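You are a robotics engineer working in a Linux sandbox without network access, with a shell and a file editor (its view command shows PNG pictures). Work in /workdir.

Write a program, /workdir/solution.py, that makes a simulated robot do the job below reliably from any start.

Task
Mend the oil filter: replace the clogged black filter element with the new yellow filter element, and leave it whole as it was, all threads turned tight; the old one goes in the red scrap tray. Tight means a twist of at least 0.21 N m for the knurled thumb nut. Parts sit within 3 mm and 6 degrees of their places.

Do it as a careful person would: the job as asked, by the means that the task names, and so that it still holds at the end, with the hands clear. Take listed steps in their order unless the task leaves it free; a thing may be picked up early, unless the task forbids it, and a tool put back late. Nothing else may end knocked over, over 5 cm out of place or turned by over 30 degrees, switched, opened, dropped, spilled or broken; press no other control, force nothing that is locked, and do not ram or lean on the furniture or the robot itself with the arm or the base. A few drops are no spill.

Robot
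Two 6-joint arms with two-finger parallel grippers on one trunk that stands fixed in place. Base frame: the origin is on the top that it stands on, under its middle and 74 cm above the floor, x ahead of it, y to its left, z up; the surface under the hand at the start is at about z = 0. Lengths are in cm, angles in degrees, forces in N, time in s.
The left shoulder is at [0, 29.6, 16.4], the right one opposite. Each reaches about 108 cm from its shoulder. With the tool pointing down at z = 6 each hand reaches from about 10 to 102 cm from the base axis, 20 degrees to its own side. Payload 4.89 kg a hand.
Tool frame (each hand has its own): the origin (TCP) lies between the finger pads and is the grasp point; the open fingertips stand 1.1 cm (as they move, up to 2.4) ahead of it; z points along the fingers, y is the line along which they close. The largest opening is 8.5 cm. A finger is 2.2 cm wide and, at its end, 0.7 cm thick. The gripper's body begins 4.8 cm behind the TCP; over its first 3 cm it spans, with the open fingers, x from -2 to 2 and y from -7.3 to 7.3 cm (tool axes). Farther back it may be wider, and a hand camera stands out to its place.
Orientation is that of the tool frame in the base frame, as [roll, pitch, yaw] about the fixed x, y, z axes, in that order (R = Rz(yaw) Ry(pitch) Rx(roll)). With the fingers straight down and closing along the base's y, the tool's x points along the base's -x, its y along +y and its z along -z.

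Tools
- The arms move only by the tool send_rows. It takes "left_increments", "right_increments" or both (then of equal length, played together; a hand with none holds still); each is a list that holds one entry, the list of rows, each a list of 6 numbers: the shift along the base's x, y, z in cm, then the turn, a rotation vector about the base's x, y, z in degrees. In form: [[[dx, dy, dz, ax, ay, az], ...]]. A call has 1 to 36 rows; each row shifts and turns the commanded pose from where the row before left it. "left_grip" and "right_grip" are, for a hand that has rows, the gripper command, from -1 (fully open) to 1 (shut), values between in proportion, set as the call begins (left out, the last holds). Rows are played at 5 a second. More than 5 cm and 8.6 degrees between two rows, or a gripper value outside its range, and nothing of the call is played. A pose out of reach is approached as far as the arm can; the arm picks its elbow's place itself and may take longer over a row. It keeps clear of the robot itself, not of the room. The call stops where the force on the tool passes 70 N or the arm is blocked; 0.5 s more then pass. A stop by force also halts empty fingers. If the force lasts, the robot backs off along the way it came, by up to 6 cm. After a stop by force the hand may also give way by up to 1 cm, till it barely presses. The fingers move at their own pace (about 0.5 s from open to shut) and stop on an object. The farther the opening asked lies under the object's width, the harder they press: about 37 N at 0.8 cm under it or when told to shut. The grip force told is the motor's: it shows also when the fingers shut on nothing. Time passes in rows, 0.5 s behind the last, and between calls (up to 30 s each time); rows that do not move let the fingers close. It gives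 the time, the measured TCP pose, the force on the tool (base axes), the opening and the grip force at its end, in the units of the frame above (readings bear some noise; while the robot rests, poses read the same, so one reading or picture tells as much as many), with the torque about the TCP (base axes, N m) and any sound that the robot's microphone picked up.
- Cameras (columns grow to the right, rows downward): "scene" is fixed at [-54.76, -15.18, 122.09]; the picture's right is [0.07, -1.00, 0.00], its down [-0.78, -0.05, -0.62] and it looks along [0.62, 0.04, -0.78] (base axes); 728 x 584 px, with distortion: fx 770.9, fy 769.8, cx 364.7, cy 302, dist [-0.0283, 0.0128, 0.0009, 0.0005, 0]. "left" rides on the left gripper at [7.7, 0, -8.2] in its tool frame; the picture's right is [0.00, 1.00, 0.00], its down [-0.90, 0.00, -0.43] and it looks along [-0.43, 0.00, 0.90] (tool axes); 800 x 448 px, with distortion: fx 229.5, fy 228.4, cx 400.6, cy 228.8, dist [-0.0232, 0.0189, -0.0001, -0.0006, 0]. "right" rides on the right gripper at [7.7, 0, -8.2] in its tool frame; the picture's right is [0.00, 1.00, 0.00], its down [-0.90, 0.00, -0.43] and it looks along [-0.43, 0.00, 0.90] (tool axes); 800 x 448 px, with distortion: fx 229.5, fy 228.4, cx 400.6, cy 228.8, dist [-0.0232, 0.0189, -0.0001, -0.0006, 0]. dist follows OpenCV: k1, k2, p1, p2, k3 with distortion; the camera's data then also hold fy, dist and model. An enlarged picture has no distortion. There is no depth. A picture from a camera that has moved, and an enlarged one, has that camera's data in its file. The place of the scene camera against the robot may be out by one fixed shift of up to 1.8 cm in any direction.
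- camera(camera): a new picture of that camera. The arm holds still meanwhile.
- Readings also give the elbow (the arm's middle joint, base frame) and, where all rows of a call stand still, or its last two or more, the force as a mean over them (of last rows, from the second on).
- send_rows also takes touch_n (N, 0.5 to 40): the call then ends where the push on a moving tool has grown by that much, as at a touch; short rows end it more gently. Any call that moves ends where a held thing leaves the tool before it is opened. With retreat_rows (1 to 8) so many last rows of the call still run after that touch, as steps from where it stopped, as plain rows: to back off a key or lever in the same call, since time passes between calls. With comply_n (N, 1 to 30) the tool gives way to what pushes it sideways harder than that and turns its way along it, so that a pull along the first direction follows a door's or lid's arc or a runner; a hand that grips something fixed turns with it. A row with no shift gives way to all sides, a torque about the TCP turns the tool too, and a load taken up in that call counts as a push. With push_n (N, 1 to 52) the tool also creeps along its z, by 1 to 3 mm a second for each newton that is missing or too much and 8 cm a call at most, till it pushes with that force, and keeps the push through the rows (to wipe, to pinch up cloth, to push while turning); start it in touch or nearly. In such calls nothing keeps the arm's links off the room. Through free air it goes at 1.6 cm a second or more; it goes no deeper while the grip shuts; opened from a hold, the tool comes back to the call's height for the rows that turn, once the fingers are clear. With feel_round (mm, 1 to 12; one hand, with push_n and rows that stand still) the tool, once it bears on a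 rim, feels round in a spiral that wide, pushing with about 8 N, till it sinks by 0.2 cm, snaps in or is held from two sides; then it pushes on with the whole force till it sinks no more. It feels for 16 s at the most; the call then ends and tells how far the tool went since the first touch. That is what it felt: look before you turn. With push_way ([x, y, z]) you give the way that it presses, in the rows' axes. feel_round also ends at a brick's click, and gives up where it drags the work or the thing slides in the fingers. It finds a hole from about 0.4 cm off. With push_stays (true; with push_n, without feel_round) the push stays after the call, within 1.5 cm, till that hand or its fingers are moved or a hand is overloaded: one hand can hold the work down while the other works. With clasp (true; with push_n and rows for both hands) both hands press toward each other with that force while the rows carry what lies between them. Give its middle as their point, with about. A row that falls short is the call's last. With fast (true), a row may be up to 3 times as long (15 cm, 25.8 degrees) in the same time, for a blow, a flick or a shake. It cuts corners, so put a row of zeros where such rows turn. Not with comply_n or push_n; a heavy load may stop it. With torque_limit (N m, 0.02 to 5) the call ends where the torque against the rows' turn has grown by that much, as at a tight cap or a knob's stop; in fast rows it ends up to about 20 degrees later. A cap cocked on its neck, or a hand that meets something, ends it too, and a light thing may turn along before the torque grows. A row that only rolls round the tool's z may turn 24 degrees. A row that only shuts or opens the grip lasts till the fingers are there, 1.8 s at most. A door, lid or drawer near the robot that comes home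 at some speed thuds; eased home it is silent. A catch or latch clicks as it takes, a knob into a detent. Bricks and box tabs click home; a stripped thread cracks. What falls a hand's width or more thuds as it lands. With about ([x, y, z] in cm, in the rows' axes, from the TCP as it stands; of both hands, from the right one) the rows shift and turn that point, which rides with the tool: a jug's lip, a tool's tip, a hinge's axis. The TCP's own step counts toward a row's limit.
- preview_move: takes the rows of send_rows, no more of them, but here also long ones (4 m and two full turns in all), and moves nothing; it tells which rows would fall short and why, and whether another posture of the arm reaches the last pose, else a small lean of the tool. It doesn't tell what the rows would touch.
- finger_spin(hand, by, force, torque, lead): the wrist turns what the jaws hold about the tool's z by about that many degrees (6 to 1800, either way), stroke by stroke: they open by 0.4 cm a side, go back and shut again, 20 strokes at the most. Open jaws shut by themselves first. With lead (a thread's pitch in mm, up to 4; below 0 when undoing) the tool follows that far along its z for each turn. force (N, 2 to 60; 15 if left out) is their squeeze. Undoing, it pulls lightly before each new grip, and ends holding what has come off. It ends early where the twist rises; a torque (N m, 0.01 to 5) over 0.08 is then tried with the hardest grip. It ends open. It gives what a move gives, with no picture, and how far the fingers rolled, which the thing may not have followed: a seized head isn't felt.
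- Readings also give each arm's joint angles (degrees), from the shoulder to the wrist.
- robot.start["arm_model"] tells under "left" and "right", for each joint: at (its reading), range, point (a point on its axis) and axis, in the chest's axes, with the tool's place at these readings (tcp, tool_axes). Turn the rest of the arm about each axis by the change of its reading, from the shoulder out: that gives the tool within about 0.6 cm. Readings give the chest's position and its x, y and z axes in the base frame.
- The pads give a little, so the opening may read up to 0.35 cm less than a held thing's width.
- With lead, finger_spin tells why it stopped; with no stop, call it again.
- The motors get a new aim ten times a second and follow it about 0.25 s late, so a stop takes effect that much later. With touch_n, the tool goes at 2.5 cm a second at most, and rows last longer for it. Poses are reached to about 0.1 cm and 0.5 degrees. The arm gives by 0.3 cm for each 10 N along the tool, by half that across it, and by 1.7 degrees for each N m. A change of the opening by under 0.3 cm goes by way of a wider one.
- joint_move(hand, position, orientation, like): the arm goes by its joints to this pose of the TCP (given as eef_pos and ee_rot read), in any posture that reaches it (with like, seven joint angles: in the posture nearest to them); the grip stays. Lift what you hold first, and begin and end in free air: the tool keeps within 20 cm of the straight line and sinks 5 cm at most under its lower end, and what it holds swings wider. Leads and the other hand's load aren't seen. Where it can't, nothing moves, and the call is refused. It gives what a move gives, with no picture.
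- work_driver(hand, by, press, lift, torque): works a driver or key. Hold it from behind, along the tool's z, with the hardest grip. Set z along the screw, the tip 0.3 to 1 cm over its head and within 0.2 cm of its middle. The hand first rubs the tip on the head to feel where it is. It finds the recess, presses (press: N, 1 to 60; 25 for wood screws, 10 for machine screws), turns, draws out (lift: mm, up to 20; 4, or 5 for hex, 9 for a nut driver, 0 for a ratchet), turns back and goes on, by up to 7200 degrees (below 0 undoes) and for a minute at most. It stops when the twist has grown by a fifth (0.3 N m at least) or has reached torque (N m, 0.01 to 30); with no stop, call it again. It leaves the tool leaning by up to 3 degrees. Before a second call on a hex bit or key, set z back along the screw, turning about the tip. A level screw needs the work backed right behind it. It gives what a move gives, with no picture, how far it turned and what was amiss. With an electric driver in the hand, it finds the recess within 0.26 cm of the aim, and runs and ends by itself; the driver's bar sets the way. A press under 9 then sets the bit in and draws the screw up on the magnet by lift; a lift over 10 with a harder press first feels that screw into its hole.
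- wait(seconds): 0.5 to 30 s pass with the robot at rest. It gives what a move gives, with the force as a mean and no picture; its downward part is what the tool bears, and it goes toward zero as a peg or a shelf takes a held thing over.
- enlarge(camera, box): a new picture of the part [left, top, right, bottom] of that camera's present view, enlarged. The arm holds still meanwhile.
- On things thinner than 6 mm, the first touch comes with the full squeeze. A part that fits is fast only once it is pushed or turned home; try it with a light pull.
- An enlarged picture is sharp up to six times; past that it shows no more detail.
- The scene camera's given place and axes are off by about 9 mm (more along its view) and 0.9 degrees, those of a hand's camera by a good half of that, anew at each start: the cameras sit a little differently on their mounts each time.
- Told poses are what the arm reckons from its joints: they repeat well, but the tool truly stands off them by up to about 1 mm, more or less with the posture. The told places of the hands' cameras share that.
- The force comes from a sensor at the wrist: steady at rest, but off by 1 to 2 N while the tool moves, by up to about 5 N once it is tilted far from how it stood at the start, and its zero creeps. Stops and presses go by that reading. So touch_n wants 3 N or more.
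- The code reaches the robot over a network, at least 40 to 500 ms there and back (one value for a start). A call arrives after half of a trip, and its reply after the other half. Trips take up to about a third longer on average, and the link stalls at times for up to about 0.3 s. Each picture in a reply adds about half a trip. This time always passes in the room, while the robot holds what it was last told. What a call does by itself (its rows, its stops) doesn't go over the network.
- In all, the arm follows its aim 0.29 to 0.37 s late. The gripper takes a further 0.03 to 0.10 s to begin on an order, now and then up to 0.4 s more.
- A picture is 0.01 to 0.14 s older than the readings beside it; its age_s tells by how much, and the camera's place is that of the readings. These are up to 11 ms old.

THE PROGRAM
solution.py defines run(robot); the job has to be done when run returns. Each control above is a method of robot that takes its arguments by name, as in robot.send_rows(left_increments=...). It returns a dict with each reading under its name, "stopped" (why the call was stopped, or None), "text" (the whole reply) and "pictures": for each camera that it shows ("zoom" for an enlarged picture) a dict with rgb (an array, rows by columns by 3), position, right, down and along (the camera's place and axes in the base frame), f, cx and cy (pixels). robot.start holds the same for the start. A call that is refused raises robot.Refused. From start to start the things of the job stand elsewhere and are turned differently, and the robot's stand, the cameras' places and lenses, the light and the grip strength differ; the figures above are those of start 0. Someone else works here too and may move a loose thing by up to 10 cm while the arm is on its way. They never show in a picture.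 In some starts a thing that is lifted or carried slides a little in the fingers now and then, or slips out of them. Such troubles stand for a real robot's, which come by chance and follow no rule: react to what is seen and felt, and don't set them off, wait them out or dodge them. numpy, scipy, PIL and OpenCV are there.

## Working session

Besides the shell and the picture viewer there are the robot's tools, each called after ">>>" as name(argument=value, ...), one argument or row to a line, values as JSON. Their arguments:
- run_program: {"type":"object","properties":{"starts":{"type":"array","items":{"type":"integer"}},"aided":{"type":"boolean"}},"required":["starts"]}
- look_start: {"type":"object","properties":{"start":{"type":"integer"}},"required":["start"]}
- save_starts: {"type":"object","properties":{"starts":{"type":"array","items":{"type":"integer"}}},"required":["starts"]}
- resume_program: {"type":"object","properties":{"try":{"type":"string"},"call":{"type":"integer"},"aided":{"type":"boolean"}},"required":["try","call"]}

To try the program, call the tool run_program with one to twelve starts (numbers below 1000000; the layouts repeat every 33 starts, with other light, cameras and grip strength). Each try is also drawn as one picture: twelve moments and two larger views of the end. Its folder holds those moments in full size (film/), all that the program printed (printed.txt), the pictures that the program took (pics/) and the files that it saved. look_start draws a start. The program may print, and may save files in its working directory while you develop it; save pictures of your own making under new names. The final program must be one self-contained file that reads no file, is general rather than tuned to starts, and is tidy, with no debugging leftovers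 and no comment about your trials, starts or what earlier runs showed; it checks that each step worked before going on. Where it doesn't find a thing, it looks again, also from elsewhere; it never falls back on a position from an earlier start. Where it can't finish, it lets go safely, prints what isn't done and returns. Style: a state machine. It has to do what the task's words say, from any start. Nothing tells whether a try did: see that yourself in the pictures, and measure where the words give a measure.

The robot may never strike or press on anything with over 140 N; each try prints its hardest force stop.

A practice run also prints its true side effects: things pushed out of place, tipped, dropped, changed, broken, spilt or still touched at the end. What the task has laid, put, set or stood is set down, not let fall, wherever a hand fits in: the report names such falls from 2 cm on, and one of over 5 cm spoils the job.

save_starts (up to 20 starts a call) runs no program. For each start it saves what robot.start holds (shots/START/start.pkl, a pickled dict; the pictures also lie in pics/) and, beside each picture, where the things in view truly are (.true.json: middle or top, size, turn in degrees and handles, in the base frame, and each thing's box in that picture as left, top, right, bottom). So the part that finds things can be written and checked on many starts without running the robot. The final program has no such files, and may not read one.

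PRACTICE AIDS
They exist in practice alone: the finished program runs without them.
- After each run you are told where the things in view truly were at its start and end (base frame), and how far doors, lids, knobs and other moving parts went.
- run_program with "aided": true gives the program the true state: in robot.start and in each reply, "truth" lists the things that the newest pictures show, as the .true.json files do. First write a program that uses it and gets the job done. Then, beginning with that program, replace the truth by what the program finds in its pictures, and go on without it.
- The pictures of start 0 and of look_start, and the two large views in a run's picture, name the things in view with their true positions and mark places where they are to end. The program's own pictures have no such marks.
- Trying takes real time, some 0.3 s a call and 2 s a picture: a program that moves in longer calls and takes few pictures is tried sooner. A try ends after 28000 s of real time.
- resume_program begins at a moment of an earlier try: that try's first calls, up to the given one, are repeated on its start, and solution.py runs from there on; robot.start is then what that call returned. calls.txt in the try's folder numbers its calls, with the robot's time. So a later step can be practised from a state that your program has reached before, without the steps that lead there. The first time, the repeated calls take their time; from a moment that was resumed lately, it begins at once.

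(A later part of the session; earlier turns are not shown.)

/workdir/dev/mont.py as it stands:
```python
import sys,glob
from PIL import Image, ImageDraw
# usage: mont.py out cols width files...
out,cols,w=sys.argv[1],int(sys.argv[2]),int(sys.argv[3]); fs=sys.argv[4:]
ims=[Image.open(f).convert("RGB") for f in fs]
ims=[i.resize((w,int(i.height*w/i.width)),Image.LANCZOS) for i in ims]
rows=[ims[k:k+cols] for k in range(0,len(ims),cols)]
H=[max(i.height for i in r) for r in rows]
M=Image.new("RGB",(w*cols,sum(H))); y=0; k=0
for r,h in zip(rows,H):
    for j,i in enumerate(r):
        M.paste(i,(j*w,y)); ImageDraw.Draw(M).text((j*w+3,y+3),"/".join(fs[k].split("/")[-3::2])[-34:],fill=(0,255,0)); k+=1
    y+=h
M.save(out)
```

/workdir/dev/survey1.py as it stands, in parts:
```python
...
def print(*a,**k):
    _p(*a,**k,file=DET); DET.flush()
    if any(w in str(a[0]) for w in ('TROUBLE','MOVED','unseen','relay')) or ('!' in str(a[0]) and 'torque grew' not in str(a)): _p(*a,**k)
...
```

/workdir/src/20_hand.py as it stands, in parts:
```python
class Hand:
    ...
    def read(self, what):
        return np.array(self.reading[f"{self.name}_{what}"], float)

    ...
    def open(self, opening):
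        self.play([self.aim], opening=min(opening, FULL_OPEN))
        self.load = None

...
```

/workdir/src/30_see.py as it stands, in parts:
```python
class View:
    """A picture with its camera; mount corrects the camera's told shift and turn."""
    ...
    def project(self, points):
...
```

>>> run_program(
  starts=[99,100,101,102,103,104,105,106,107,108,109,110],
  aided=true,
)

```text
start 99: the program ran to its end; ended at 18 s after 16 calls; force stops 0; side effects: none; picture: runs/014_start99/film.png
truly, at the start (base frame, cm): yellow filter element middle [28.5, -8.0, 2.9], turned 40.0 degrees; blue filter housing middle [18.4, -9.9, 8.1], turned -45.0 degrees; knurled thumb nut middle [18.4, -9.9, 12.8], turned -45.0 degrees; red scrap tray top [5.9, 17.8, 0.4], turned -41.0 degrees; leaflet middle [43.1, 1.5, 13.3], turned -45.0 degrees
truly, at the end (base frame, cm): yellow filter element middle [28.5, -8.0, 2.9], turned 40.0 degrees; blue filter housing middle [18.4, -9.9, 8.1], turned -45.0 degrees; knurled thumb nut middle [18.4, -9.9, 12.8], turned -45.0 degrees; red scrap tray top [5.9, 17.8, 0.4], turned -41.0 degrees; leaflet middle [43.1, 1.5, 13.3], turned -45.0 degrees

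start 100: the program ran to its end; ended at 16 s after 16 calls; force stops 0; side effects: none; picture: runs/014_start100/film.png
truly, at the start (base frame, cm): yellow filter element middle [25.8, -25.1, 2.9], turned -117.0 degrees; blue filter housing middle [26.0, -10.0, 8.1], turned -90.0 degrees; knurled thumb nut middle [26.0, -10.0, 12.8], turned -90.0 degrees; red scrap tray top [21.9, 14.4, 0.4], turned -92.0 degrees; leaflet middle [56.1, -12.8, 13.3], turned -84.0 degrees; red scrap tray middle [21.9, 14.4, 1.4], turned -92.0 degrees
truly, at the end (base frame, cm): yellow filter element middle [25.8, -25.1, 2.9], turned -117.0 degrees; blue filter housing middle [26.0, -10.0, 8.1], turned -90.0 degrees; knurled thumb nut middle [26.0, -10.0, 12.8], turned -90.0 degrees; red scrap tray top [21.9, 14.4, 0.4], turned -92.0 degrees; red scrap tray middle [21.9, 14.4, 1.4], turned -92.0 degrees; leaflet middle [56.1, -12.8, 13.3], turned -84.0 degrees

start 101: the program ran to its end; ended at 18 s after 16 calls; force stops 0; side effects: none; picture: runs/014_start101/film.png
truly, at the start (base frame, cm): yellow filter element middle [6.6, -21.1, 2.9], turned 73.0 degrees; blue filter housing middle [11.0, 0.0, 8.1], turned -90.0 degrees; knurled thumb nut middle [11.0, 0.0, 12.8], turned -90.0 degrees; leaflet middle [35.4, -13.0, 13.3], turned -87.0 degrees
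truly, at the end (base frame, cm): yellow filter element middle [6.6, -21.1, 2.9], turned 73.0 degrees; blue filter housing middle [11.0, 0.0, 8.1], turned -90.0 degrees; knurled thumb nut middle [11.0, 0.0, 12.8], turned -90.0 degrees; red scrap tray top [9.1, 17.5, 0.4], turned -70.0 degrees; leaflet middle [35.4, -13.0, 13.3], turned -87.0 degrees

start 102: the program ran to its end; ended at 19 s after 16 calls; force stops 0; side effects: none; picture: runs/014_start102/film.png
truly, at the start (base frame, cm): yellow filter element middle [8.2, -26.9, 2.9], turned -169.0 degrees; blue filter housing middle [16.0, -10.0, 8.1], turned -90.0 degrees; knurled thumb nut middle [16.0, -10.0, 12.8], turned -90.0 degrees; leaflet middle [42.2, -0.8, 13.3], turned -107.0 degrees
truly, at the end (base frame, cm): yellow filter element middle [8.2, -26.9, 2.9], turned -169.0 degrees; blue filter housing middle [16.0, -10.0, 8.1], turned -90.0 degrees; knurled thumb nut middle [16.0, -10.0, 12.8], turned -90.0 degrees; red scrap tray top [13.9, 18.2, 0.4], turned -111.0 degrees; leaflet middle [42.2, -0.8, 13.3], turned -107.0 degrees

start 103: the program ran to its end; ended at 17 s after 16 calls; force stops 0; side effects: none; picture: runs/014_start103/film.png
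truly, at the start (base frame, cm): yellow filter element middle [3.3, -27.1, 2.9], turned 18.0 degrees; blue filter housing middle [6.0, -10.0, 8.1], turned -90.0 degrees; knurled thumb nut middle [6.0, -10.0, 12.8], turned -90.0 degrees; leaflet middle [34.1, -9.1, 13.3], turned -85.0 degrees
truly, at the end (base frame, cm): yellow filter element middle [3.3, -27.1, 2.9], turned 18.0 degrees; blue filter housing middle [6.0, -10.0, 8.1], turned -90.0 degrees; knurled thumb nut middle [6.0, -10.0, 12.8], turned -90.0 degrees; red scrap tray top [9.2, 18.9, 0.4], turned -69.0 degrees; leaflet middle [34.1, -9.1, 13.3], turned -85.0 degrees

start 104: the program ran to its end; ended at 17 s after 16 calls; force stops 0; side effects: none; picture: runs/014_start104/film.png
truly, at the start (base frame, cm): yellow filter element middle [13.0, -27.8, 2.9], turned 74.0 degrees; blue filter housing middle [11.0, -10.0, 8.1], turned -90.0 degrees; knurled thumb nut middle [11.0, -10.0, 12.8], turned -90.0 degrees; red scrap tray top [22.4, 8.4, 0.4], turned -112.0 degrees; leaflet middle [44.4, -9.0, 13.3], turned -89.0 degrees; red scrap tray middle [22.4, 8.4, 1.4], turned -112.0 degrees
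truly, at the end (base frame, cm): yellow filter element middle [13.0, -27.8, 2.9], turned 74.0 degrees; blue filter housing middle [11.0, -10.0, 8.1], turned -90.0 degrees; knurled thumb nut middle [11.0, -10.0, 12.8], turned -90.0 degrees; red scrap tray top [22.4, 8.4, 0.4], turned -112.0 degrees; leaflet middle [44.4, -9.0, 13.3], turned -89.0 degrees; red scrap tray middle [22.4, 8.4, 1.4], turned -112.0 degrees

start 105: the program ran to its end; ended at 19 s after 16 calls; force stops 0; side effects: none; picture: runs/014_start105/film.png
truly, at the start (base frame, cm): yellow filter element middle [41.6, -9.0, 2.9], turned -91.0 degrees; blue filter housing middle [26.0, -10.0, 8.1], turned -90.0 degrees; knurled thumb nut middle [26.0, -10.0, 12.8], turned -90.0 degrees; red scrap tray top [32.6, 15.4, 0.4], turned -59.0 degrees; leaflet middle [57.0, -12.7, 13.3], turned -88.0 degrees; red scrap tray middle [32.6, 15.4, 1.4], turned -59.0 degrees
truly, at the end (base frame, cm): yellow filter element middle [41.6, -9.0, 2.9], turned -91.0 degrees; blue filter housing middle [26.0, -10.0, 8.1], turned -90.0 degrees; knurled thumb nut middle [26.0, -10.0, 12.8], turned -90.0 degrees; red scrap tray top [32.6, 15.4, 0.4], turned -59.0 degrees; red scrap tray middle [32.6, 15.4, 1.4], turned -59.0 degrees; leaflet middle [57.0, -12.7, 13.3], turned -88.0 degrees

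start 106: the program ran to its end; ended at 17 s after 16 calls; force stops 0; side effects: none; picture: runs/014_start106/film.png
truly, at the start (base frame, cm): yellow filter element middle [28.1, -15.5, 2.9], turned 151.0 degrees; blue filter housing middle [16.0, -10.0, 8.1], turned -90.0 degrees; knurled thumb nut middle [16.0, -10.0, 12.8], turned -90.0 degrees; leaflet middle [45.4, -20.6, 13.3], turned -83.0 degrees
truly, at the end (base frame, cm): yellow filter element middle [28.1, -15.5, 2.9], turned 151.0 degrees; blue filter housing middle [16.0, -10.0, 8.1], turned -90.0 degrees; knurled thumb nut middle [16.0, -10.0, 12.8], turned -90.0 degrees; red scrap tray top [7.9, 18.4, 0.4], turned -56.0 degrees; leaflet middle [45.4, -20.6, 13.3], turned -83.0 degrees

start 107: the program ran to its end; ended at 20 s after 16 calls; force stops 0; side effects: none; picture: runs/014_start107/film.png
truly, at the start (base frame, cm): yellow filter element middle [25.9, -18.3, 2.9], turned 22.0 degrees; blue filter housing middle [31.0, -5.0, 8.1], turned -90.0 degrees; knurled thumb nut middle [31.0, -5.0, 12.8], turned -90.0 degrees; red scrap tray top [28.8, 14.6, 0.4], turned -89.0 degrees; leaflet middle [57.1, -18.3, 13.3], turned -90.0 degrees; red scrap tray middle [28.8, 14.6, 1.4], turned -89.0 degrees
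truly, at the end (base frame, cm): yellow filter element middle [25.9, -18.3, 2.9], turned 22.0 degrees; blue filter housing middle [31.0, -5.0, 8.1], turned -90.0 degrees; knurled thumb nut middle [31.0, -5.0, 12.8], turned -90.0 degrees; red scrap tray top [28.8, 14.6, 0.4], turned -89.0 degrees; red scrap tray middle [28.8, 14.6, 1.4], turned -89.0 degrees

start 108: the program ran to its end; ended at 18 s after 16 calls; force stops 0; side effects: none; picture: runs/014_start108/film.png
truly, at the start (base frame, cm): yellow filter element middle [26.4, -14.2, 2.9], turned -95.0 degrees; blue filter housing middle [16.0, -10.0, 8.1], turned -90.0 degrees; knurled thumb nut middle [16.0, -10.0, 12.8], turned -90.0 degrees; red scrap tray top [20.3, 11.9, 0.4], turned -72.0 degrees; leaflet middle [45.4, -14.0, 13.3], turned -103.0 degrees
truly, at the end (base frame, cm): yellow filter element middle [26.4, -14.2, 2.9], turned -95.0 degrees; blue filter housing middle [16.0, -10.0, 8.1], turned -90.0 degrees; knurled thumb nut middle [16.0, -10.0, 12.8], turned -90.0 degrees; red scrap tray top [20.3, 11.9, 0.4], turned -72.0 degrees; leaflet middle [45.4, -14.0, 13.3], turned -103.0 degrees; red scrap tray middle [20.3, 11.9, 1.4], turned -72.0 degrees

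start 109: the program ran to its end; ended at 21 s after 16 calls; force stops 0; side effects: none; picture: runs/014_start109/film.png
truly, at the start (base frame, cm): yellow filter element middle [20.8, -22.8, 2.9], turned 86.0 degrees; blue filter housing middle [31.0, -5.0, 8.1], turned -90.0 degrees; knurled thumb nut middle [31.0, -5.0, 12.8], turned -90.0 degrees; red scrap tray top [40.7, 20.2, 0.4], turned -57.0 degrees; leaflet middle [58.6, -16.0, 13.3], turned -104.0 degrees; red scrap tray middle [40.7, 20.2, 1.4], turned -57.0 degrees
truly, at the end (base frame, cm): yellow filter element middle [20.8, -22.8, 2.9], turned 86.0 degrees; blue filter housing middle [31.0, -5.0, 8.1], turned -90.0 degrees; knurled thumb nut middle [31.0, -5.0, 12.8], turned -90.0 degrees; red scrap tray top [40.7, 20.2, 0.4], turned -57.0 degrees; red scrap tray middle [40.7, 20.2, 1.4], turned -57.0 degrees

start 110: the program ran to its end; ended at 19 s after 16 calls; force stops 0; side effects: none; picture: runs/014_start110/film.png
truly, at the start (base frame, cm): yellow filter element middle [10.4, -20.3, 2.9], turned 106.0 degrees; blue filter housing middle [21.0, -5.0, 8.1], turned -90.0 degrees; knurled thumb nut middle [21.0, -5.0, 12.8], turned -90.0 degrees; red scrap tray top [15.4, 19.4, 0.4], turned -130.0 degrees; leaflet middle [45.8, -9.7, 13.3], turned -109.0 degrees
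truly, at the end (base frame, cm): yellow filter element middle [10.4, -20.3, 2.9], turned 106.0 degrees; blue filter housing middle [21.0, -5.0, 8.1], turned -90.0 degrees; knurled thumb nut middle [21.0, -5.0, 12.8], turned -90.0 degrees; red scrap tray top [15.4, 19.4, 0.4], turned -130.0 degrees; leaflet middle [45.8, -9.7, 13.3], turned -109.0 degrees; red scrap tray middle [15.4, 19.4, 1.4], turned -130.0 degrees
```

>>> run_program(
  starts=[111,112,113,116,119,120,122,124,125,127],
  aided=true,
)

```text
start 111: the program ran to its end; ended at 20 s after 16 calls; force stops 0; side effects: none; picture: runs/015_start111/film.png
truly, at the start (base frame, cm): yellow filter element middle [2.4, -29.0, 2.9], turned -13.0 degrees; blue filter housing middle [6.0, -10.0, 8.1], turned -90.0 degrees; red scrap tray top [13.0, 15.8, 0.4], turned -127.0 degrees; leaflet middle [36.0, -20.5, 13.3], turned -72.0 degrees
truly, at the end (base frame, cm): yellow filter element middle [2.4, -29.0, 2.9], turned -13.0 degrees; blue filter housing middle [6.0, -10.0, 8.1], turned -90.0 degrees; red scrap tray top [13.0, 15.8, 0.4], turned -127.0 degrees; leaflet middle [36.0, -20.5, 13.3], turned -72.0 degrees

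start 112: the program ran to its end; ended at 17 s after 16 calls; force stops 0; side effects: none; picture: runs/015_start112/film.png
truly, at the start (base frame, cm): yellow filter element middle [37.8, -8.0, 2.9], turned -17.0 degrees; blue filter housing middle [26.0, -10.0, 8.1], turned -90.0 degrees; knurled thumb nut middle [26.0, -10.0, 12.8], turned -90.0 degrees; red scrap tray top [37.2, 12.3, 0.4], turned -107.0 degrees; leaflet middle [59.6, -20.2, 13.3], turned -87.0 degrees; red scrap tray middle [37.2, 12.3, 1.4], turned -107.0 degrees
truly, at the end (base frame, cm): yellow filter element middle [37.8, -8.0, 2.9], turned -17.0 degrees; blue filter housing middle [26.0, -10.0, 8.1], turned -90.0 degrees; knurled thumb nut middle [26.0, -10.0, 12.8], turned -90.0 degrees; red scrap tray top [37.2, 12.3, 0.4], turned -107.0 degrees; red scrap tray middle [37.2, 12.3, 1.4], turned -107.0 degrees

start 113: the program ran to its end; ended at 17 s after 16 calls; force stops 0; side effects: none; picture: runs/015_start113/film.png
truly, at the start (base frame, cm): yellow filter element middle [14.1, -19.1, 2.9], turned -166.0 degrees; blue filter housing middle [11.0, -5.0, 8.1], turned -90.0 degrees; knurled thumb nut middle [11.0, -5.0, 12.8], turned -90.0 degrees; red scrap tray top [5.5, 23.6, 0.4], turned -80.0 degrees; leaflet middle [38.0, -4.7, 13.3], turned -88.0 degrees
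truly, at the end (base frame, cm): yellow filter element middle [14.1, -19.1, 2.9], turned -166.0 degrees; blue filter housing middle [11.0, -5.0, 8.1], turned -90.0 degrees; knurled thumb nut middle [11.0, -5.0, 12.8], turned -90.0 degrees; red scrap tray top [5.5, 23.6, 0.4], turned -80.0 degrees; leaflet middle [38.0, -4.7, 13.3], turned -88.0 degrees

start 116: the program ran to its end; ended at 19 s after 16 calls; force stops 0; side effects: none; picture: runs/015_start116/film.png
truly, at the start (base frame, cm): yellow filter element middle [-0.3, -30.4, 2.9], turned -120.0 degrees; blue filter housing middle [6.0, -10.0, 8.1], turned -90.0 degrees; knurled thumb nut middle [6.0, -10.0, 12.8], turned -90.0 degrees; red scrap tray top [12.9, 16.2, 0.4], turned -103.0 degrees; leaflet middle [37.1, -14.9, 13.3], turned -91.0 degrees
truly, at the end (base frame, cm): yellow filter element middle [-0.3, -30.4, 2.9], turned -120.0 degrees; blue filter housing middle [6.0, -10.0, 8.1], turned -90.0 degrees; knurled thumb nut middle [6.0, -10.0, 12.8], turned -90.0 degrees; red scrap tray top [12.9, 16.2, 0.4], turned -103.0 degrees; leaflet middle [37.1, -14.9, 13.3], turned -91.0 degrees

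start 119: the program ran to its end; ended at 22 s after 16 calls; force stops 0; side effects: none; picture: runs/015_start119/film.png
truly, at the start (base frame, cm): yellow filter element middle [2.6, -21.9, 2.9], turned 121.0 degrees; blue filter housing middle [16.0, -10.0, 8.1], turned -90.0 degrees; knurled thumb nut middle [16.0, -10.0, 12.8], turned -90.0 degrees; red scrap tray top [8.0, 20.9, 0.4], turned -87.0 degrees; leaflet middle [47.4, -10.3, 13.3], turned -94.0 degrees
truly, at the end (base frame, cm): yellow filter element middle [2.6, -21.9, 2.9], turned 121.0 degrees; blue filter housing middle [16.0, -10.0, 8.1], turned -90.0 degrees; knurled thumb nut middle [16.0, -10.0, 12.8], turned -90.0 degrees; red scrap tray top [8.0, 20.9, 0.4], turned -87.0 degrees; leaflet middle [47.4, -10.3, 13.3], turned -94.0 degrees

start 120: the program ran to its end; ended at 20 s after 16 calls; force stops 0; side effects: none; picture: runs/015_start120/film.png
truly, at the start (base frame, cm): yellow filter element middle [17.4, -15.9, 2.9], turned -150.0 degrees; blue filter housing middle [11.0, -5.0, 8.1], turned -90.0 degrees; knurled thumb nut middle [11.0, -5.0, 12.8], turned -90.0 degrees; red scrap tray top [13.1, 18.0, 0.4], turned -103.0 degrees; leaflet middle [42.2, -6.0, 13.3], turned -87.0 degrees
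truly, at the end (base frame, cm): yellow filter element middle [17.4, -15.9, 2.9], turned -150.0 degrees; blue filter housing middle [11.0, -5.0, 8.1], turned -90.0 degrees; knurled thumb nut middle [11.0, -5.0, 12.8], turned -90.0 degrees; red scrap tray top [13.1, 18.0, 0.4], turned -103.0 degrees; leaflet middle [42.2, -6.0, 13.3], turned -87.0 degrees

start 122: the program ran to its end; ended at 23 s after 16 calls; force stops 0; side effects: none; picture: runs/015_start122/film.png
truly, at the start (base frame, cm): yellow filter element middle [7.7, -20.5, 2.9], turned -140.0 degrees; blue filter housing middle [18.4, -9.9, 8.1], turned -45.0 degrees; knurled thumb nut middle [18.4, -9.9, 12.8], turned -45.0 degrees; red scrap tray top [5.4, 16.5, 0.4], turned -58.0 degrees; leaflet middle [47.4, 3.5, 13.3], turned -34.0 degrees
truly, at the end (base frame, cm): yellow filter element middle [7.7, -20.5, 2.9], turned -140.0 degrees; blue filter housing middle [18.4, -9.9, 8.1], turned -45.0 degrees; knurled thumb nut middle [18.4, -9.9, 12.8], turned -45.0 degrees; red scrap tray top [5.4, 16.5, 0.4], turned -58.0 degrees; leaflet middle [47.4, 3.5, 13.3], turned -34.0 degrees

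start 124: the program ran to its end; ended at 22 s after 16 calls; force stops 0; side effects: none; picture: runs/015_start124/film.png
truly, at the start (base frame, cm): yellow filter element middle [28.7, -32.2, 2.9], turned -27.0 degrees; blue filter housing middle [31.0, -5.0, 8.1], turned -90.0 degrees; knurled thumb nut middle [31.0, -5.0, 12.8], turned -90.0 degrees; red scrap tray top [39.7, 18.5, 0.4], turned -109.0 degrees; leaflet middle [65.2, -7.0, 13.3], turned -92.0 degrees; red scrap tray middle [39.7, 18.5, 1.4], turned -109.0 degrees
truly, at the end (base frame, cm): yellow filter element middle [28.7, -32.2, 2.9], turned -27.0 degrees; blue filter housing middle [31.0, -5.0, 8.1], turned -90.0 degrees; knurled thumb nut middle [31.0, -5.0, 12.8], turned -90.0 degrees; red scrap tray top [39.7, 18.5, 0.4], turned -109.0 degrees; red scrap tray middle [39.7, 18.5, 1.4], turned -109.0 degrees

start 125: the program ran to its end; ended at 23 s after 16 calls; force stops 0; side effects: none; picture: runs/015_start125/film.png
truly, at the start (base frame, cm): yellow filter element middle [24.1, -33.9, 2.9], turned 72.0 degrees; blue filter housing middle [16.0, -10.0, 8.1], turned -90.0 degrees; knurled thumb nut middle [16.0, -10.0, 12.8], turned -90.0 degrees; red scrap tray top [11.5, 18.4, 0.4], turned -121.0 degrees; leaflet middle [38.5, -3.2, 13.3], turned -79.0 degrees
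truly, at the end (base frame, cm): yellow filter element middle [24.1, -33.9, 2.9], turned 72.0 degrees; blue filter housing middle [16.0, -10.0, 8.1], turned -90.0 degrees; knurled thumb nut middle [16.0, -10.0, 12.8], turned -90.0 degrees; red scrap tray top [11.5, 18.4, 0.4], turned -121.0 degrees; leaflet middle [38.5, -3.2, 13.3], turned -79.0 degrees

start 127: the program ran to its end; ended at 24 s after 16 calls; force stops 0; side effects: none; picture: runs/015_start127/film.png
truly, at the start (base frame, cm): yellow filter element middle [16.4, -23.4, 2.9], turned 20.0 degrees; blue filter housing middle [16.0, -10.0, 8.1], turned -90.0 degrees; knurled thumb nut middle [16.0, -10.0, 12.8], turned -90.0 degrees; red scrap tray top [7.0, 21.2, 0.4], turned -52.0 degrees; leaflet middle [41.2, 1.0, 13.3], turned -92.0 degrees
truly, at the end (base frame, cm): yellow filter element middle [16.4, -23.4, 2.9], turned 20.0 degrees; blue filter housing middle [16.0, -10.0, 8.1], turned -90.0 degrees; knurled thumb nut middle [16.0, -10.0, 12.8], turned -90.0 degrees; red scrap tray top [7.0, 21.2, 0.4], turned -52.0 degrees; leaflet middle [41.2, 1.0, 13.3], turned -92.0 degrees
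```

```bash
cd /workdir && ls runs/014_start99/pics; python3 dev/mont.py dev/a.png 4 480 $(for d in runs/01[45]_*; do ls $d/pics/*_right.png | sed -n 4p; done) $(ls runs/014_start99/pics/*_right.png | sed -n '2p;6p')
```

```text
000_left.json
000_left.png
000_right.json
000_right.png
000_scene.json
000_scene.png
007_right.json
007_right.png
010_right.json
010_right.png
012_right.json
012_right.png
014_right.json
014_right.png
017_right.json
017_right.png
019_right.json
019_right.png
```

View /workdir/dev/a.png

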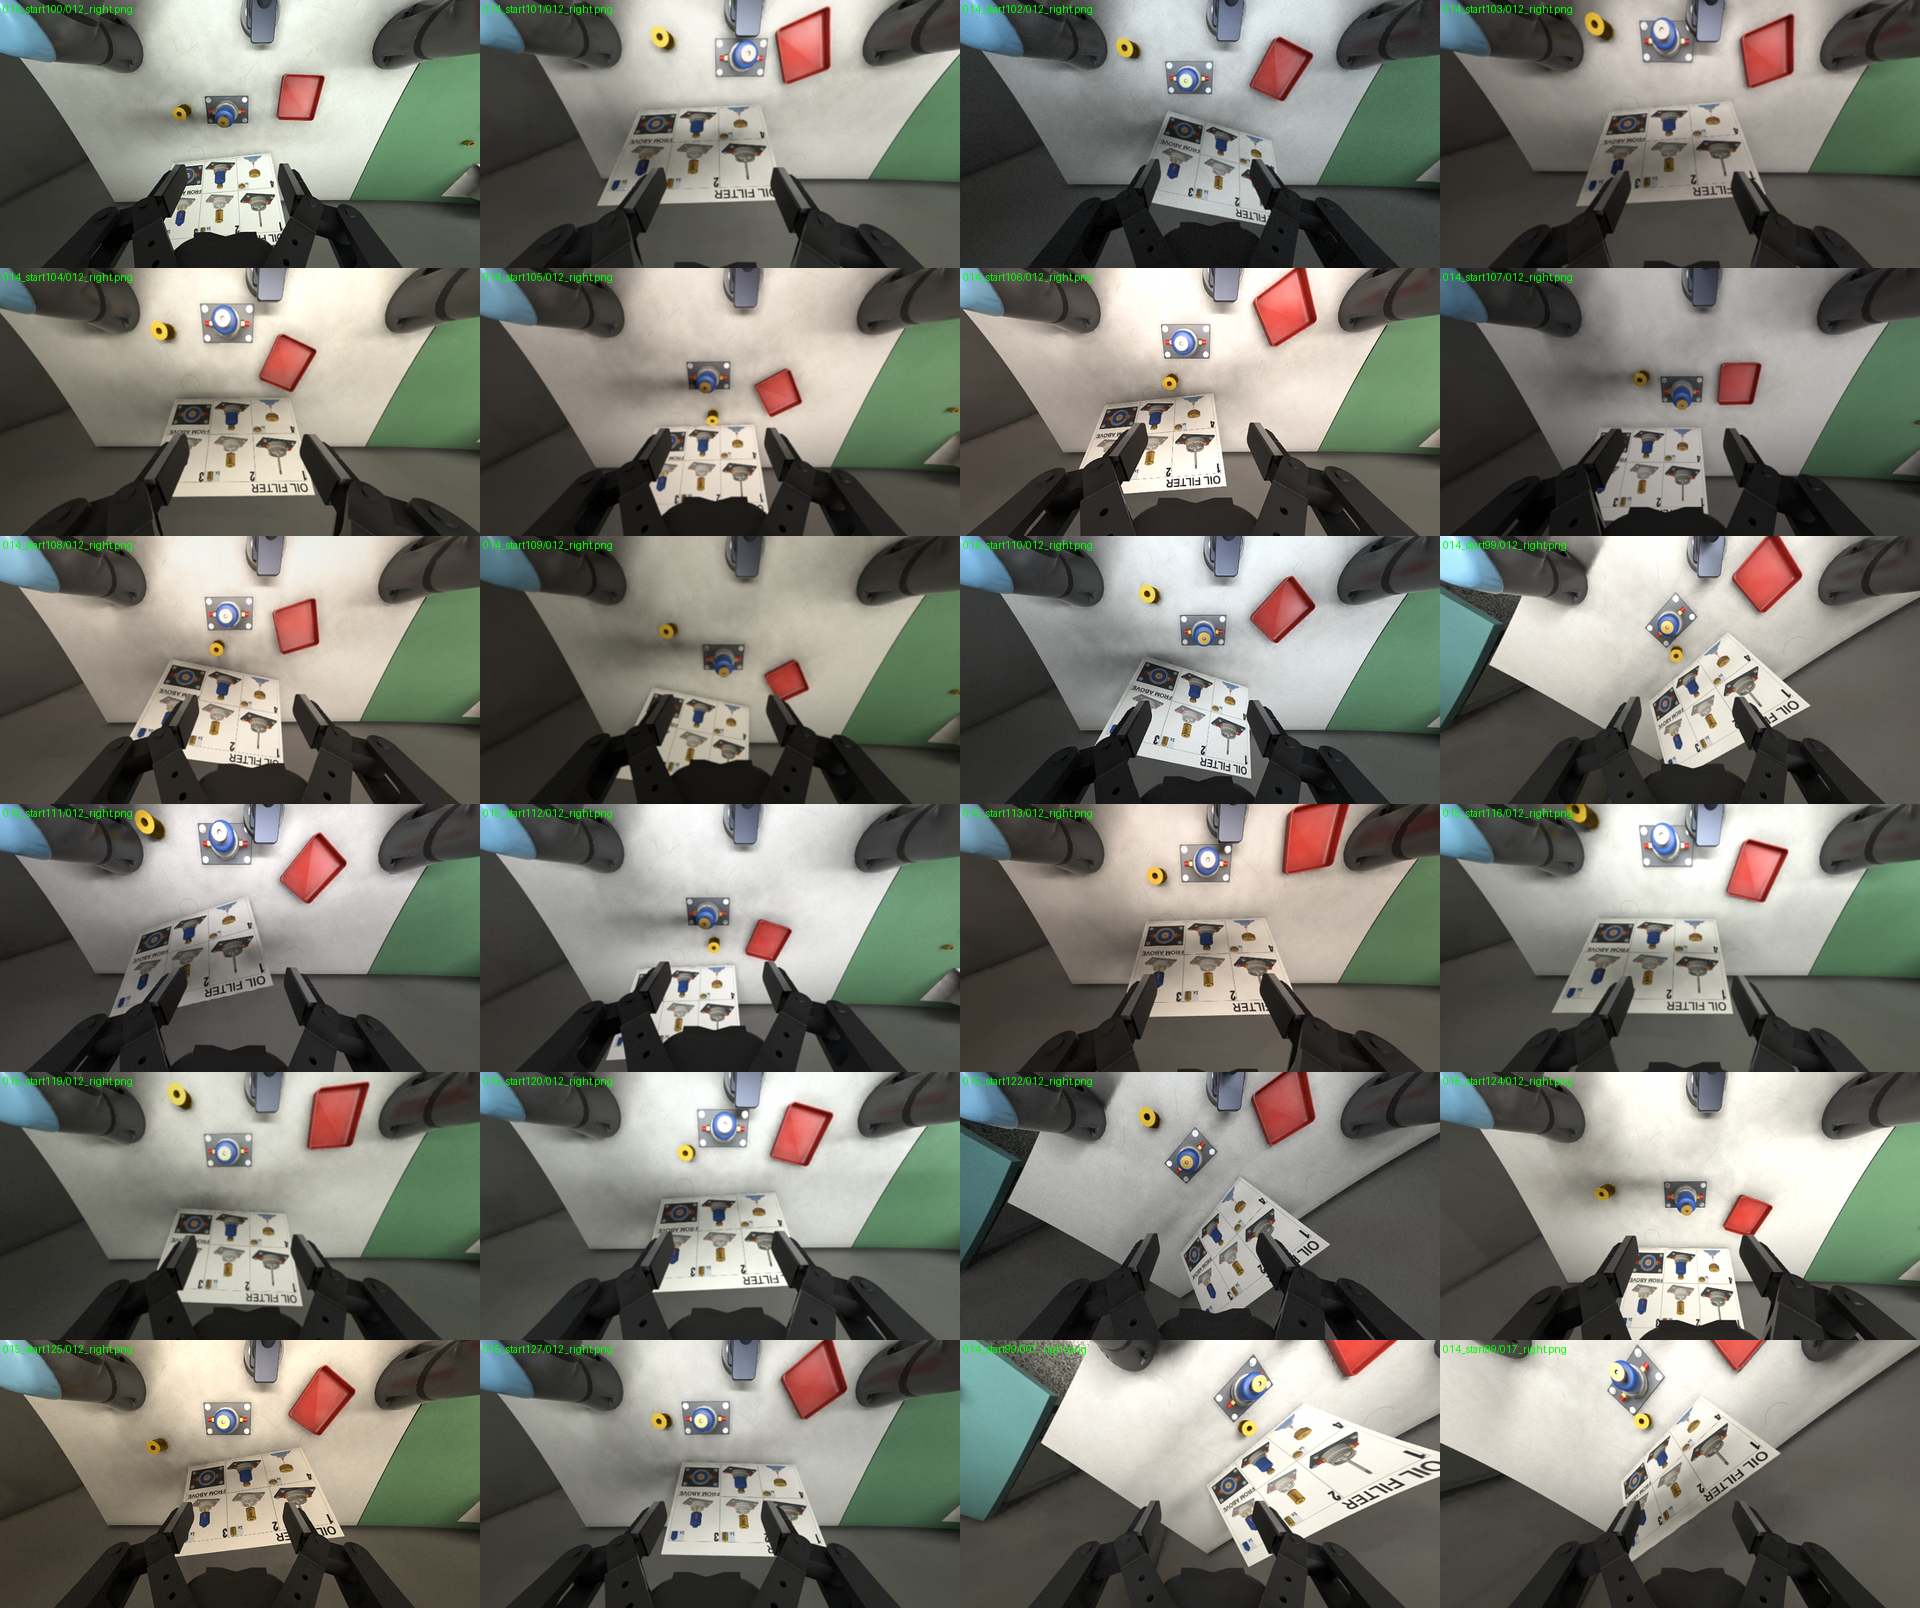

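```bash
cd /workdir && cat > dev/data.py <<'E'
import json,glob,numpy as np,cv2,os,sys
def lib(*names):
    g={}
    exec("".join(open(f).read() for n in names for f in sorted(glob.glob(f'/workdir/src/{n}*.py'))),g); return g
def pic(p):
    d=json.load(open(p[:-4]+'.json')); d['rgb']=cv2.imread(p)[...,::-1].copy()
    for k in('position','right','down','along'): d[k]=np.array(d[k])
    return d
def load(run):
    L=json.load(open(run+'/log.json')); P=[p for p in sorted(glob.glob(run+'/pics/*.png'),key=lambda p:int(os.path.basename(p).split('_')[0])) if not os.path.basename(p).startswith('000')]
    for l,p in zip(L,P): l['path']=p
    return L[:len(P)]
def T(l,n):
    for t in l['truth'] or []:
        if n in t['name']: return t
E
cat > dev/colours.py <<'E'
from data import *
import matplotlib; matplotlib.use('Agg'); import matplotlib.pyplot as plt
g=lib('10','30'); View=g['View']
fig,ax=plt.subplots(1,2,figsize=(18,9))
for run in sorted(glob.glob('../runs/01[2345]_*')):
    L=load(run); 
    for cam in('right',):
        l=[l for l in L if l['cam']==cam and l['tag']=='survey'][1 if len(L)!=6 else 2]
        v=View(pic(l['path'])); px=v.rgb[20:200,200:600].reshape(-1,3).astype(float); px=px[px.max(1)<250]; px=px[px.sum(1)>np.median(px.sum(1))]
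        w=np.median(px/px.mean(1,keepdims=True),0); print(run[-12:],w.round(3),np.median(px),(v.rgb[20:200,200:600].max(2)>=250).mean().round(2))
        for l in L:
            if l['cam']!=cam: continue
            v=View(pic(l['path'])); im=v.rgb/w
            for n,c,r,dz in(('yellow','y',1.5,2.9),('nut','orange',1.0,.85),('hous','b',2.0,2.3),('black','k',1.5,2.9),('tray','r',3,0)):
                t=T(l,n)
                if not t or t.get('tilt',0)>5: continue
                ce=np.array(t.get('top',t.get('centre')))
                a=np.arange(6)*1.05; p=v.project(ce+np.c_[r*np.cos(a),r*np.sin(a),0*a+dz]).astype(int)
                p=p[(p>=0).all(1)&(p<v.size).all(1)]
                q=im[p[:,1],p[:,0]]; m=q.max(1)+10
                ax[0].plot((q[:,0]-q[:,1])/m,(q[:,1]-q[:,2])/m,'.',color=c,ms=2); ax[1].plot(m-10,(q.max(1)-q.min(1))/m,'.',color=c,ms=2)
ax[0].grid();ax[1].grid();plt.tight_layout();plt.savefig('a.png',dpi=80)
E
cd dev && python3 colours.py | awk 'NR%2==0'
```

```text
Traceback (most recent call last):
  File "/workdir/dev/colours.py", line 2, in <module>
    import matplotlib; matplotlib.use('Agg'); import matplotlib.pyplot as plt
    ^^^^^^^^^^^^^^^^^
ModuleNotFoundError: No module named 'matplotlib'
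```

```bash
cd /workdir/dev && python3 - <<'E'
s=open('colours.py').read()
s=s.replace("import matplotlib; matplotlib.use('Agg'); import matplotlib.pyplot as plt\n","")
s=s.replace("fig,ax=plt.subplots(1,2,figsize=(18,9))","""I=np.full((700,1400,3),255,np.uint8); COL={'y':(0,200,200),'orange':(0,120,255),'b':(255,0,0),'k':(0,0,0),'r':(0,0,255)}
for k in np.arange(-1,1.01,.2):
    p=int(350+340*k); I[p,:700]=200 if abs(k)>.01 else 90; I[:,p]=200 if abs(k)>.01 else 90
for k in range(0,300,50): I[:,710+int(k*2.4)]=200
for k in np.arange(0,1.01,.2): I[int(690-680*k),700:]=200""")
s=s.replace("ax[0].plot((q[:,0]-q[:,1])/m,(q[:,1]-q[:,2])/m,'.',color=c,ms=2); ax[1].plot(m-10,(q.max(1)-q.min(1))/m,'.',color=c,ms=2)",
"""for qq,mm in zip(q,m):
                    cv2.circle(I,(int(350+340*(qq[0]-qq[1])/mm),int(350-340*(qq[1]-qq[2])/mm)),1,COL[c],-1); cv2.circle(I,(int(710+2.4*(mm-10)),int(690-680*(qq.max()-qq.min())/mm)),1,COL[c],-1)""")
s=s.replace("ax[0].grid();ax[1].grid();plt.tight_layout();plt.savefig('a.png',dpi=80)","cv2.imwrite('a.png',I)")
open('colours.py','w').write(s)
E
python3 colours.py | awk 'NR%2==0'
```

```text
s/012_start2 [1.025 1.005 0.97 ] 220.0 0.21
s/012_start6 [1.06  0.994 0.946] 164.0 0.0Traceback (most recent call last):
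  File "/workdir/dev/colours.py", line 11, in <module>
    l=[l for l in L if l['cam']==cam and l['tag']=='survey'][1 if len(L)!=6 else 2]
      ~~~~~~~~~~~~~~~~~~~~~~~~~~~~~~~~~~~~~~~~~~~~~~~~~~~~~~^^^^^^^^^^^^^^^^^^^^^^^
IndexError: list index out of range
```

View /workdir/dev/a.png

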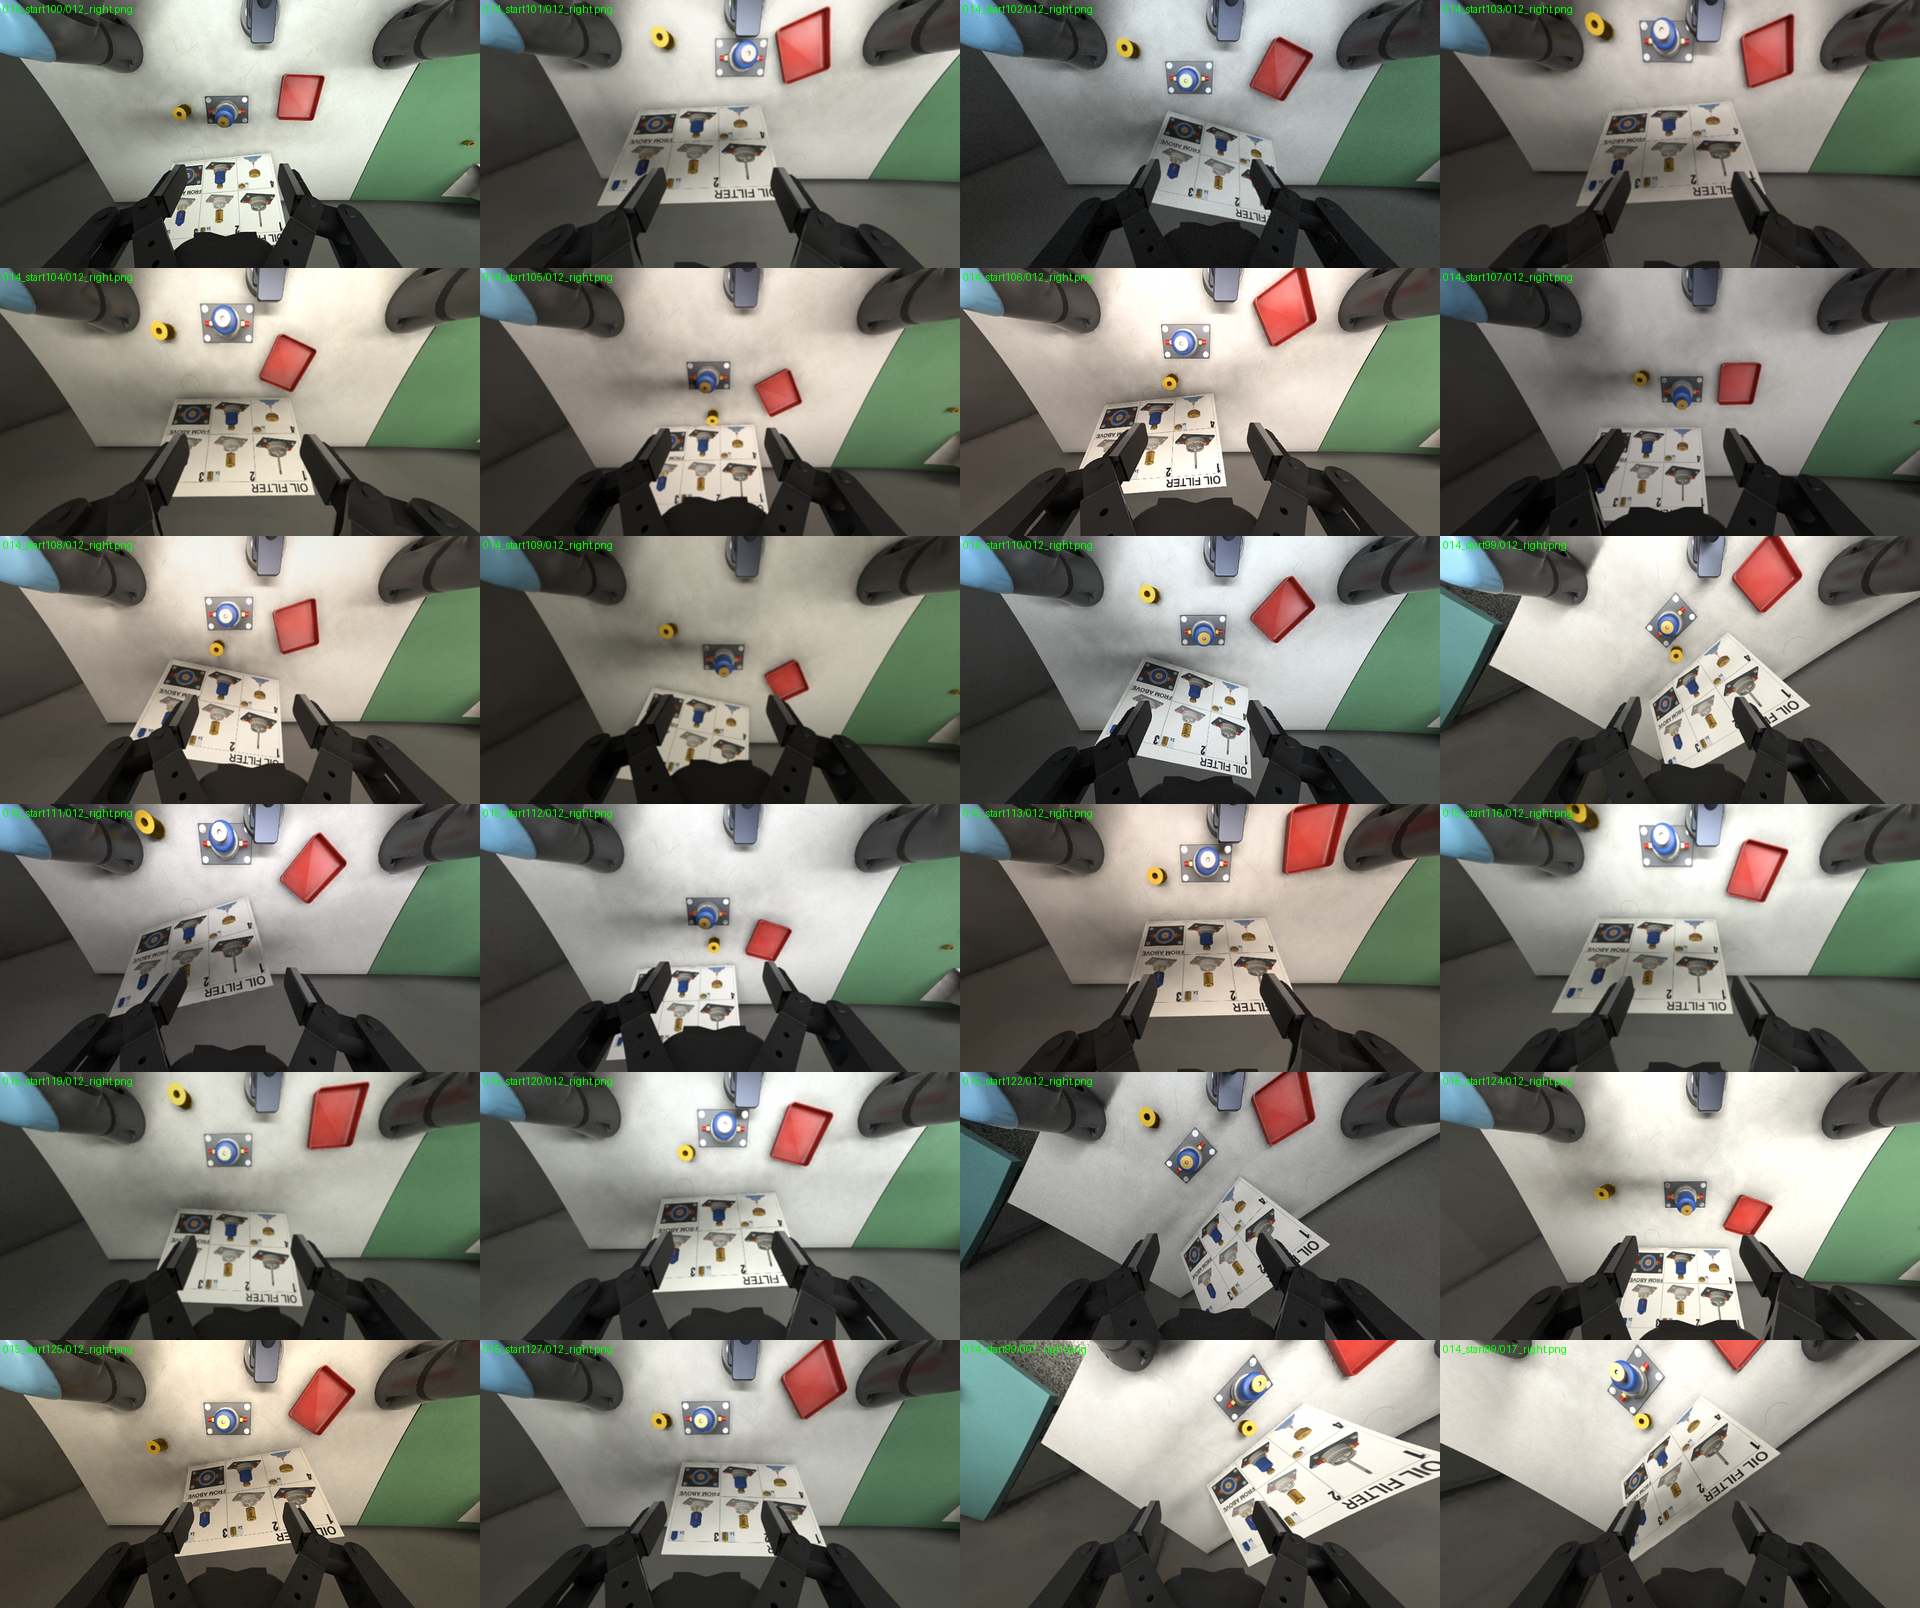

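```bash
cd /workdir/dev && sed -i "s/    L=load(run); /    L=load(run)\n    if len(L)<3: continue/; s/\[1 if len(L)!=6 else 2\]/[1]/" colours.py && rm a.png && python3 colours.py | awk 'NR%3==0'; python3 -c "
from data import *
for r in sorted(glob.glob('../runs/01[023]_*')): print(r[8:],len(load(r)),end='; ')"
```

```text
/012_start23 [1.053 1.005 0.942] 182.0 0.0
/013_start12 [1.047 1.01  0.942] 224.0 0.66
s/013_start2 [1.025 1.005 0.97 ] 220.0 0.2
s/013_start9 [1.017 0.998 0.984] 189.0 0.0
014_start102 [0.976 1.01  1.015] 185.0 0.0
014_start105 [1.059 1.003 0.937] 191.0 0.0
014_start108 [1.07  1.005 0.925] 216.0 0.13
/014_start99 [1.025 1.008 0.967] 235.0 0.33
015_start113 [1.074 1.    0.927] 201.0 0.0
015_start120 [1.003 1.016 0.981] 226.0 0.07
015_start125 [1.095 1.014 0.891] 193.0 0.01
010_start17 6; 010_start2 21; 012_start17 58; 012_start2 23; 012_start23 58; 012_start6 10; 013_start11 58; 013_start12 6; 013_start14 58; 013_start19 3; 013_start2 58; 013_start30 10; 013_start6 10; 013_start9 27; 
```

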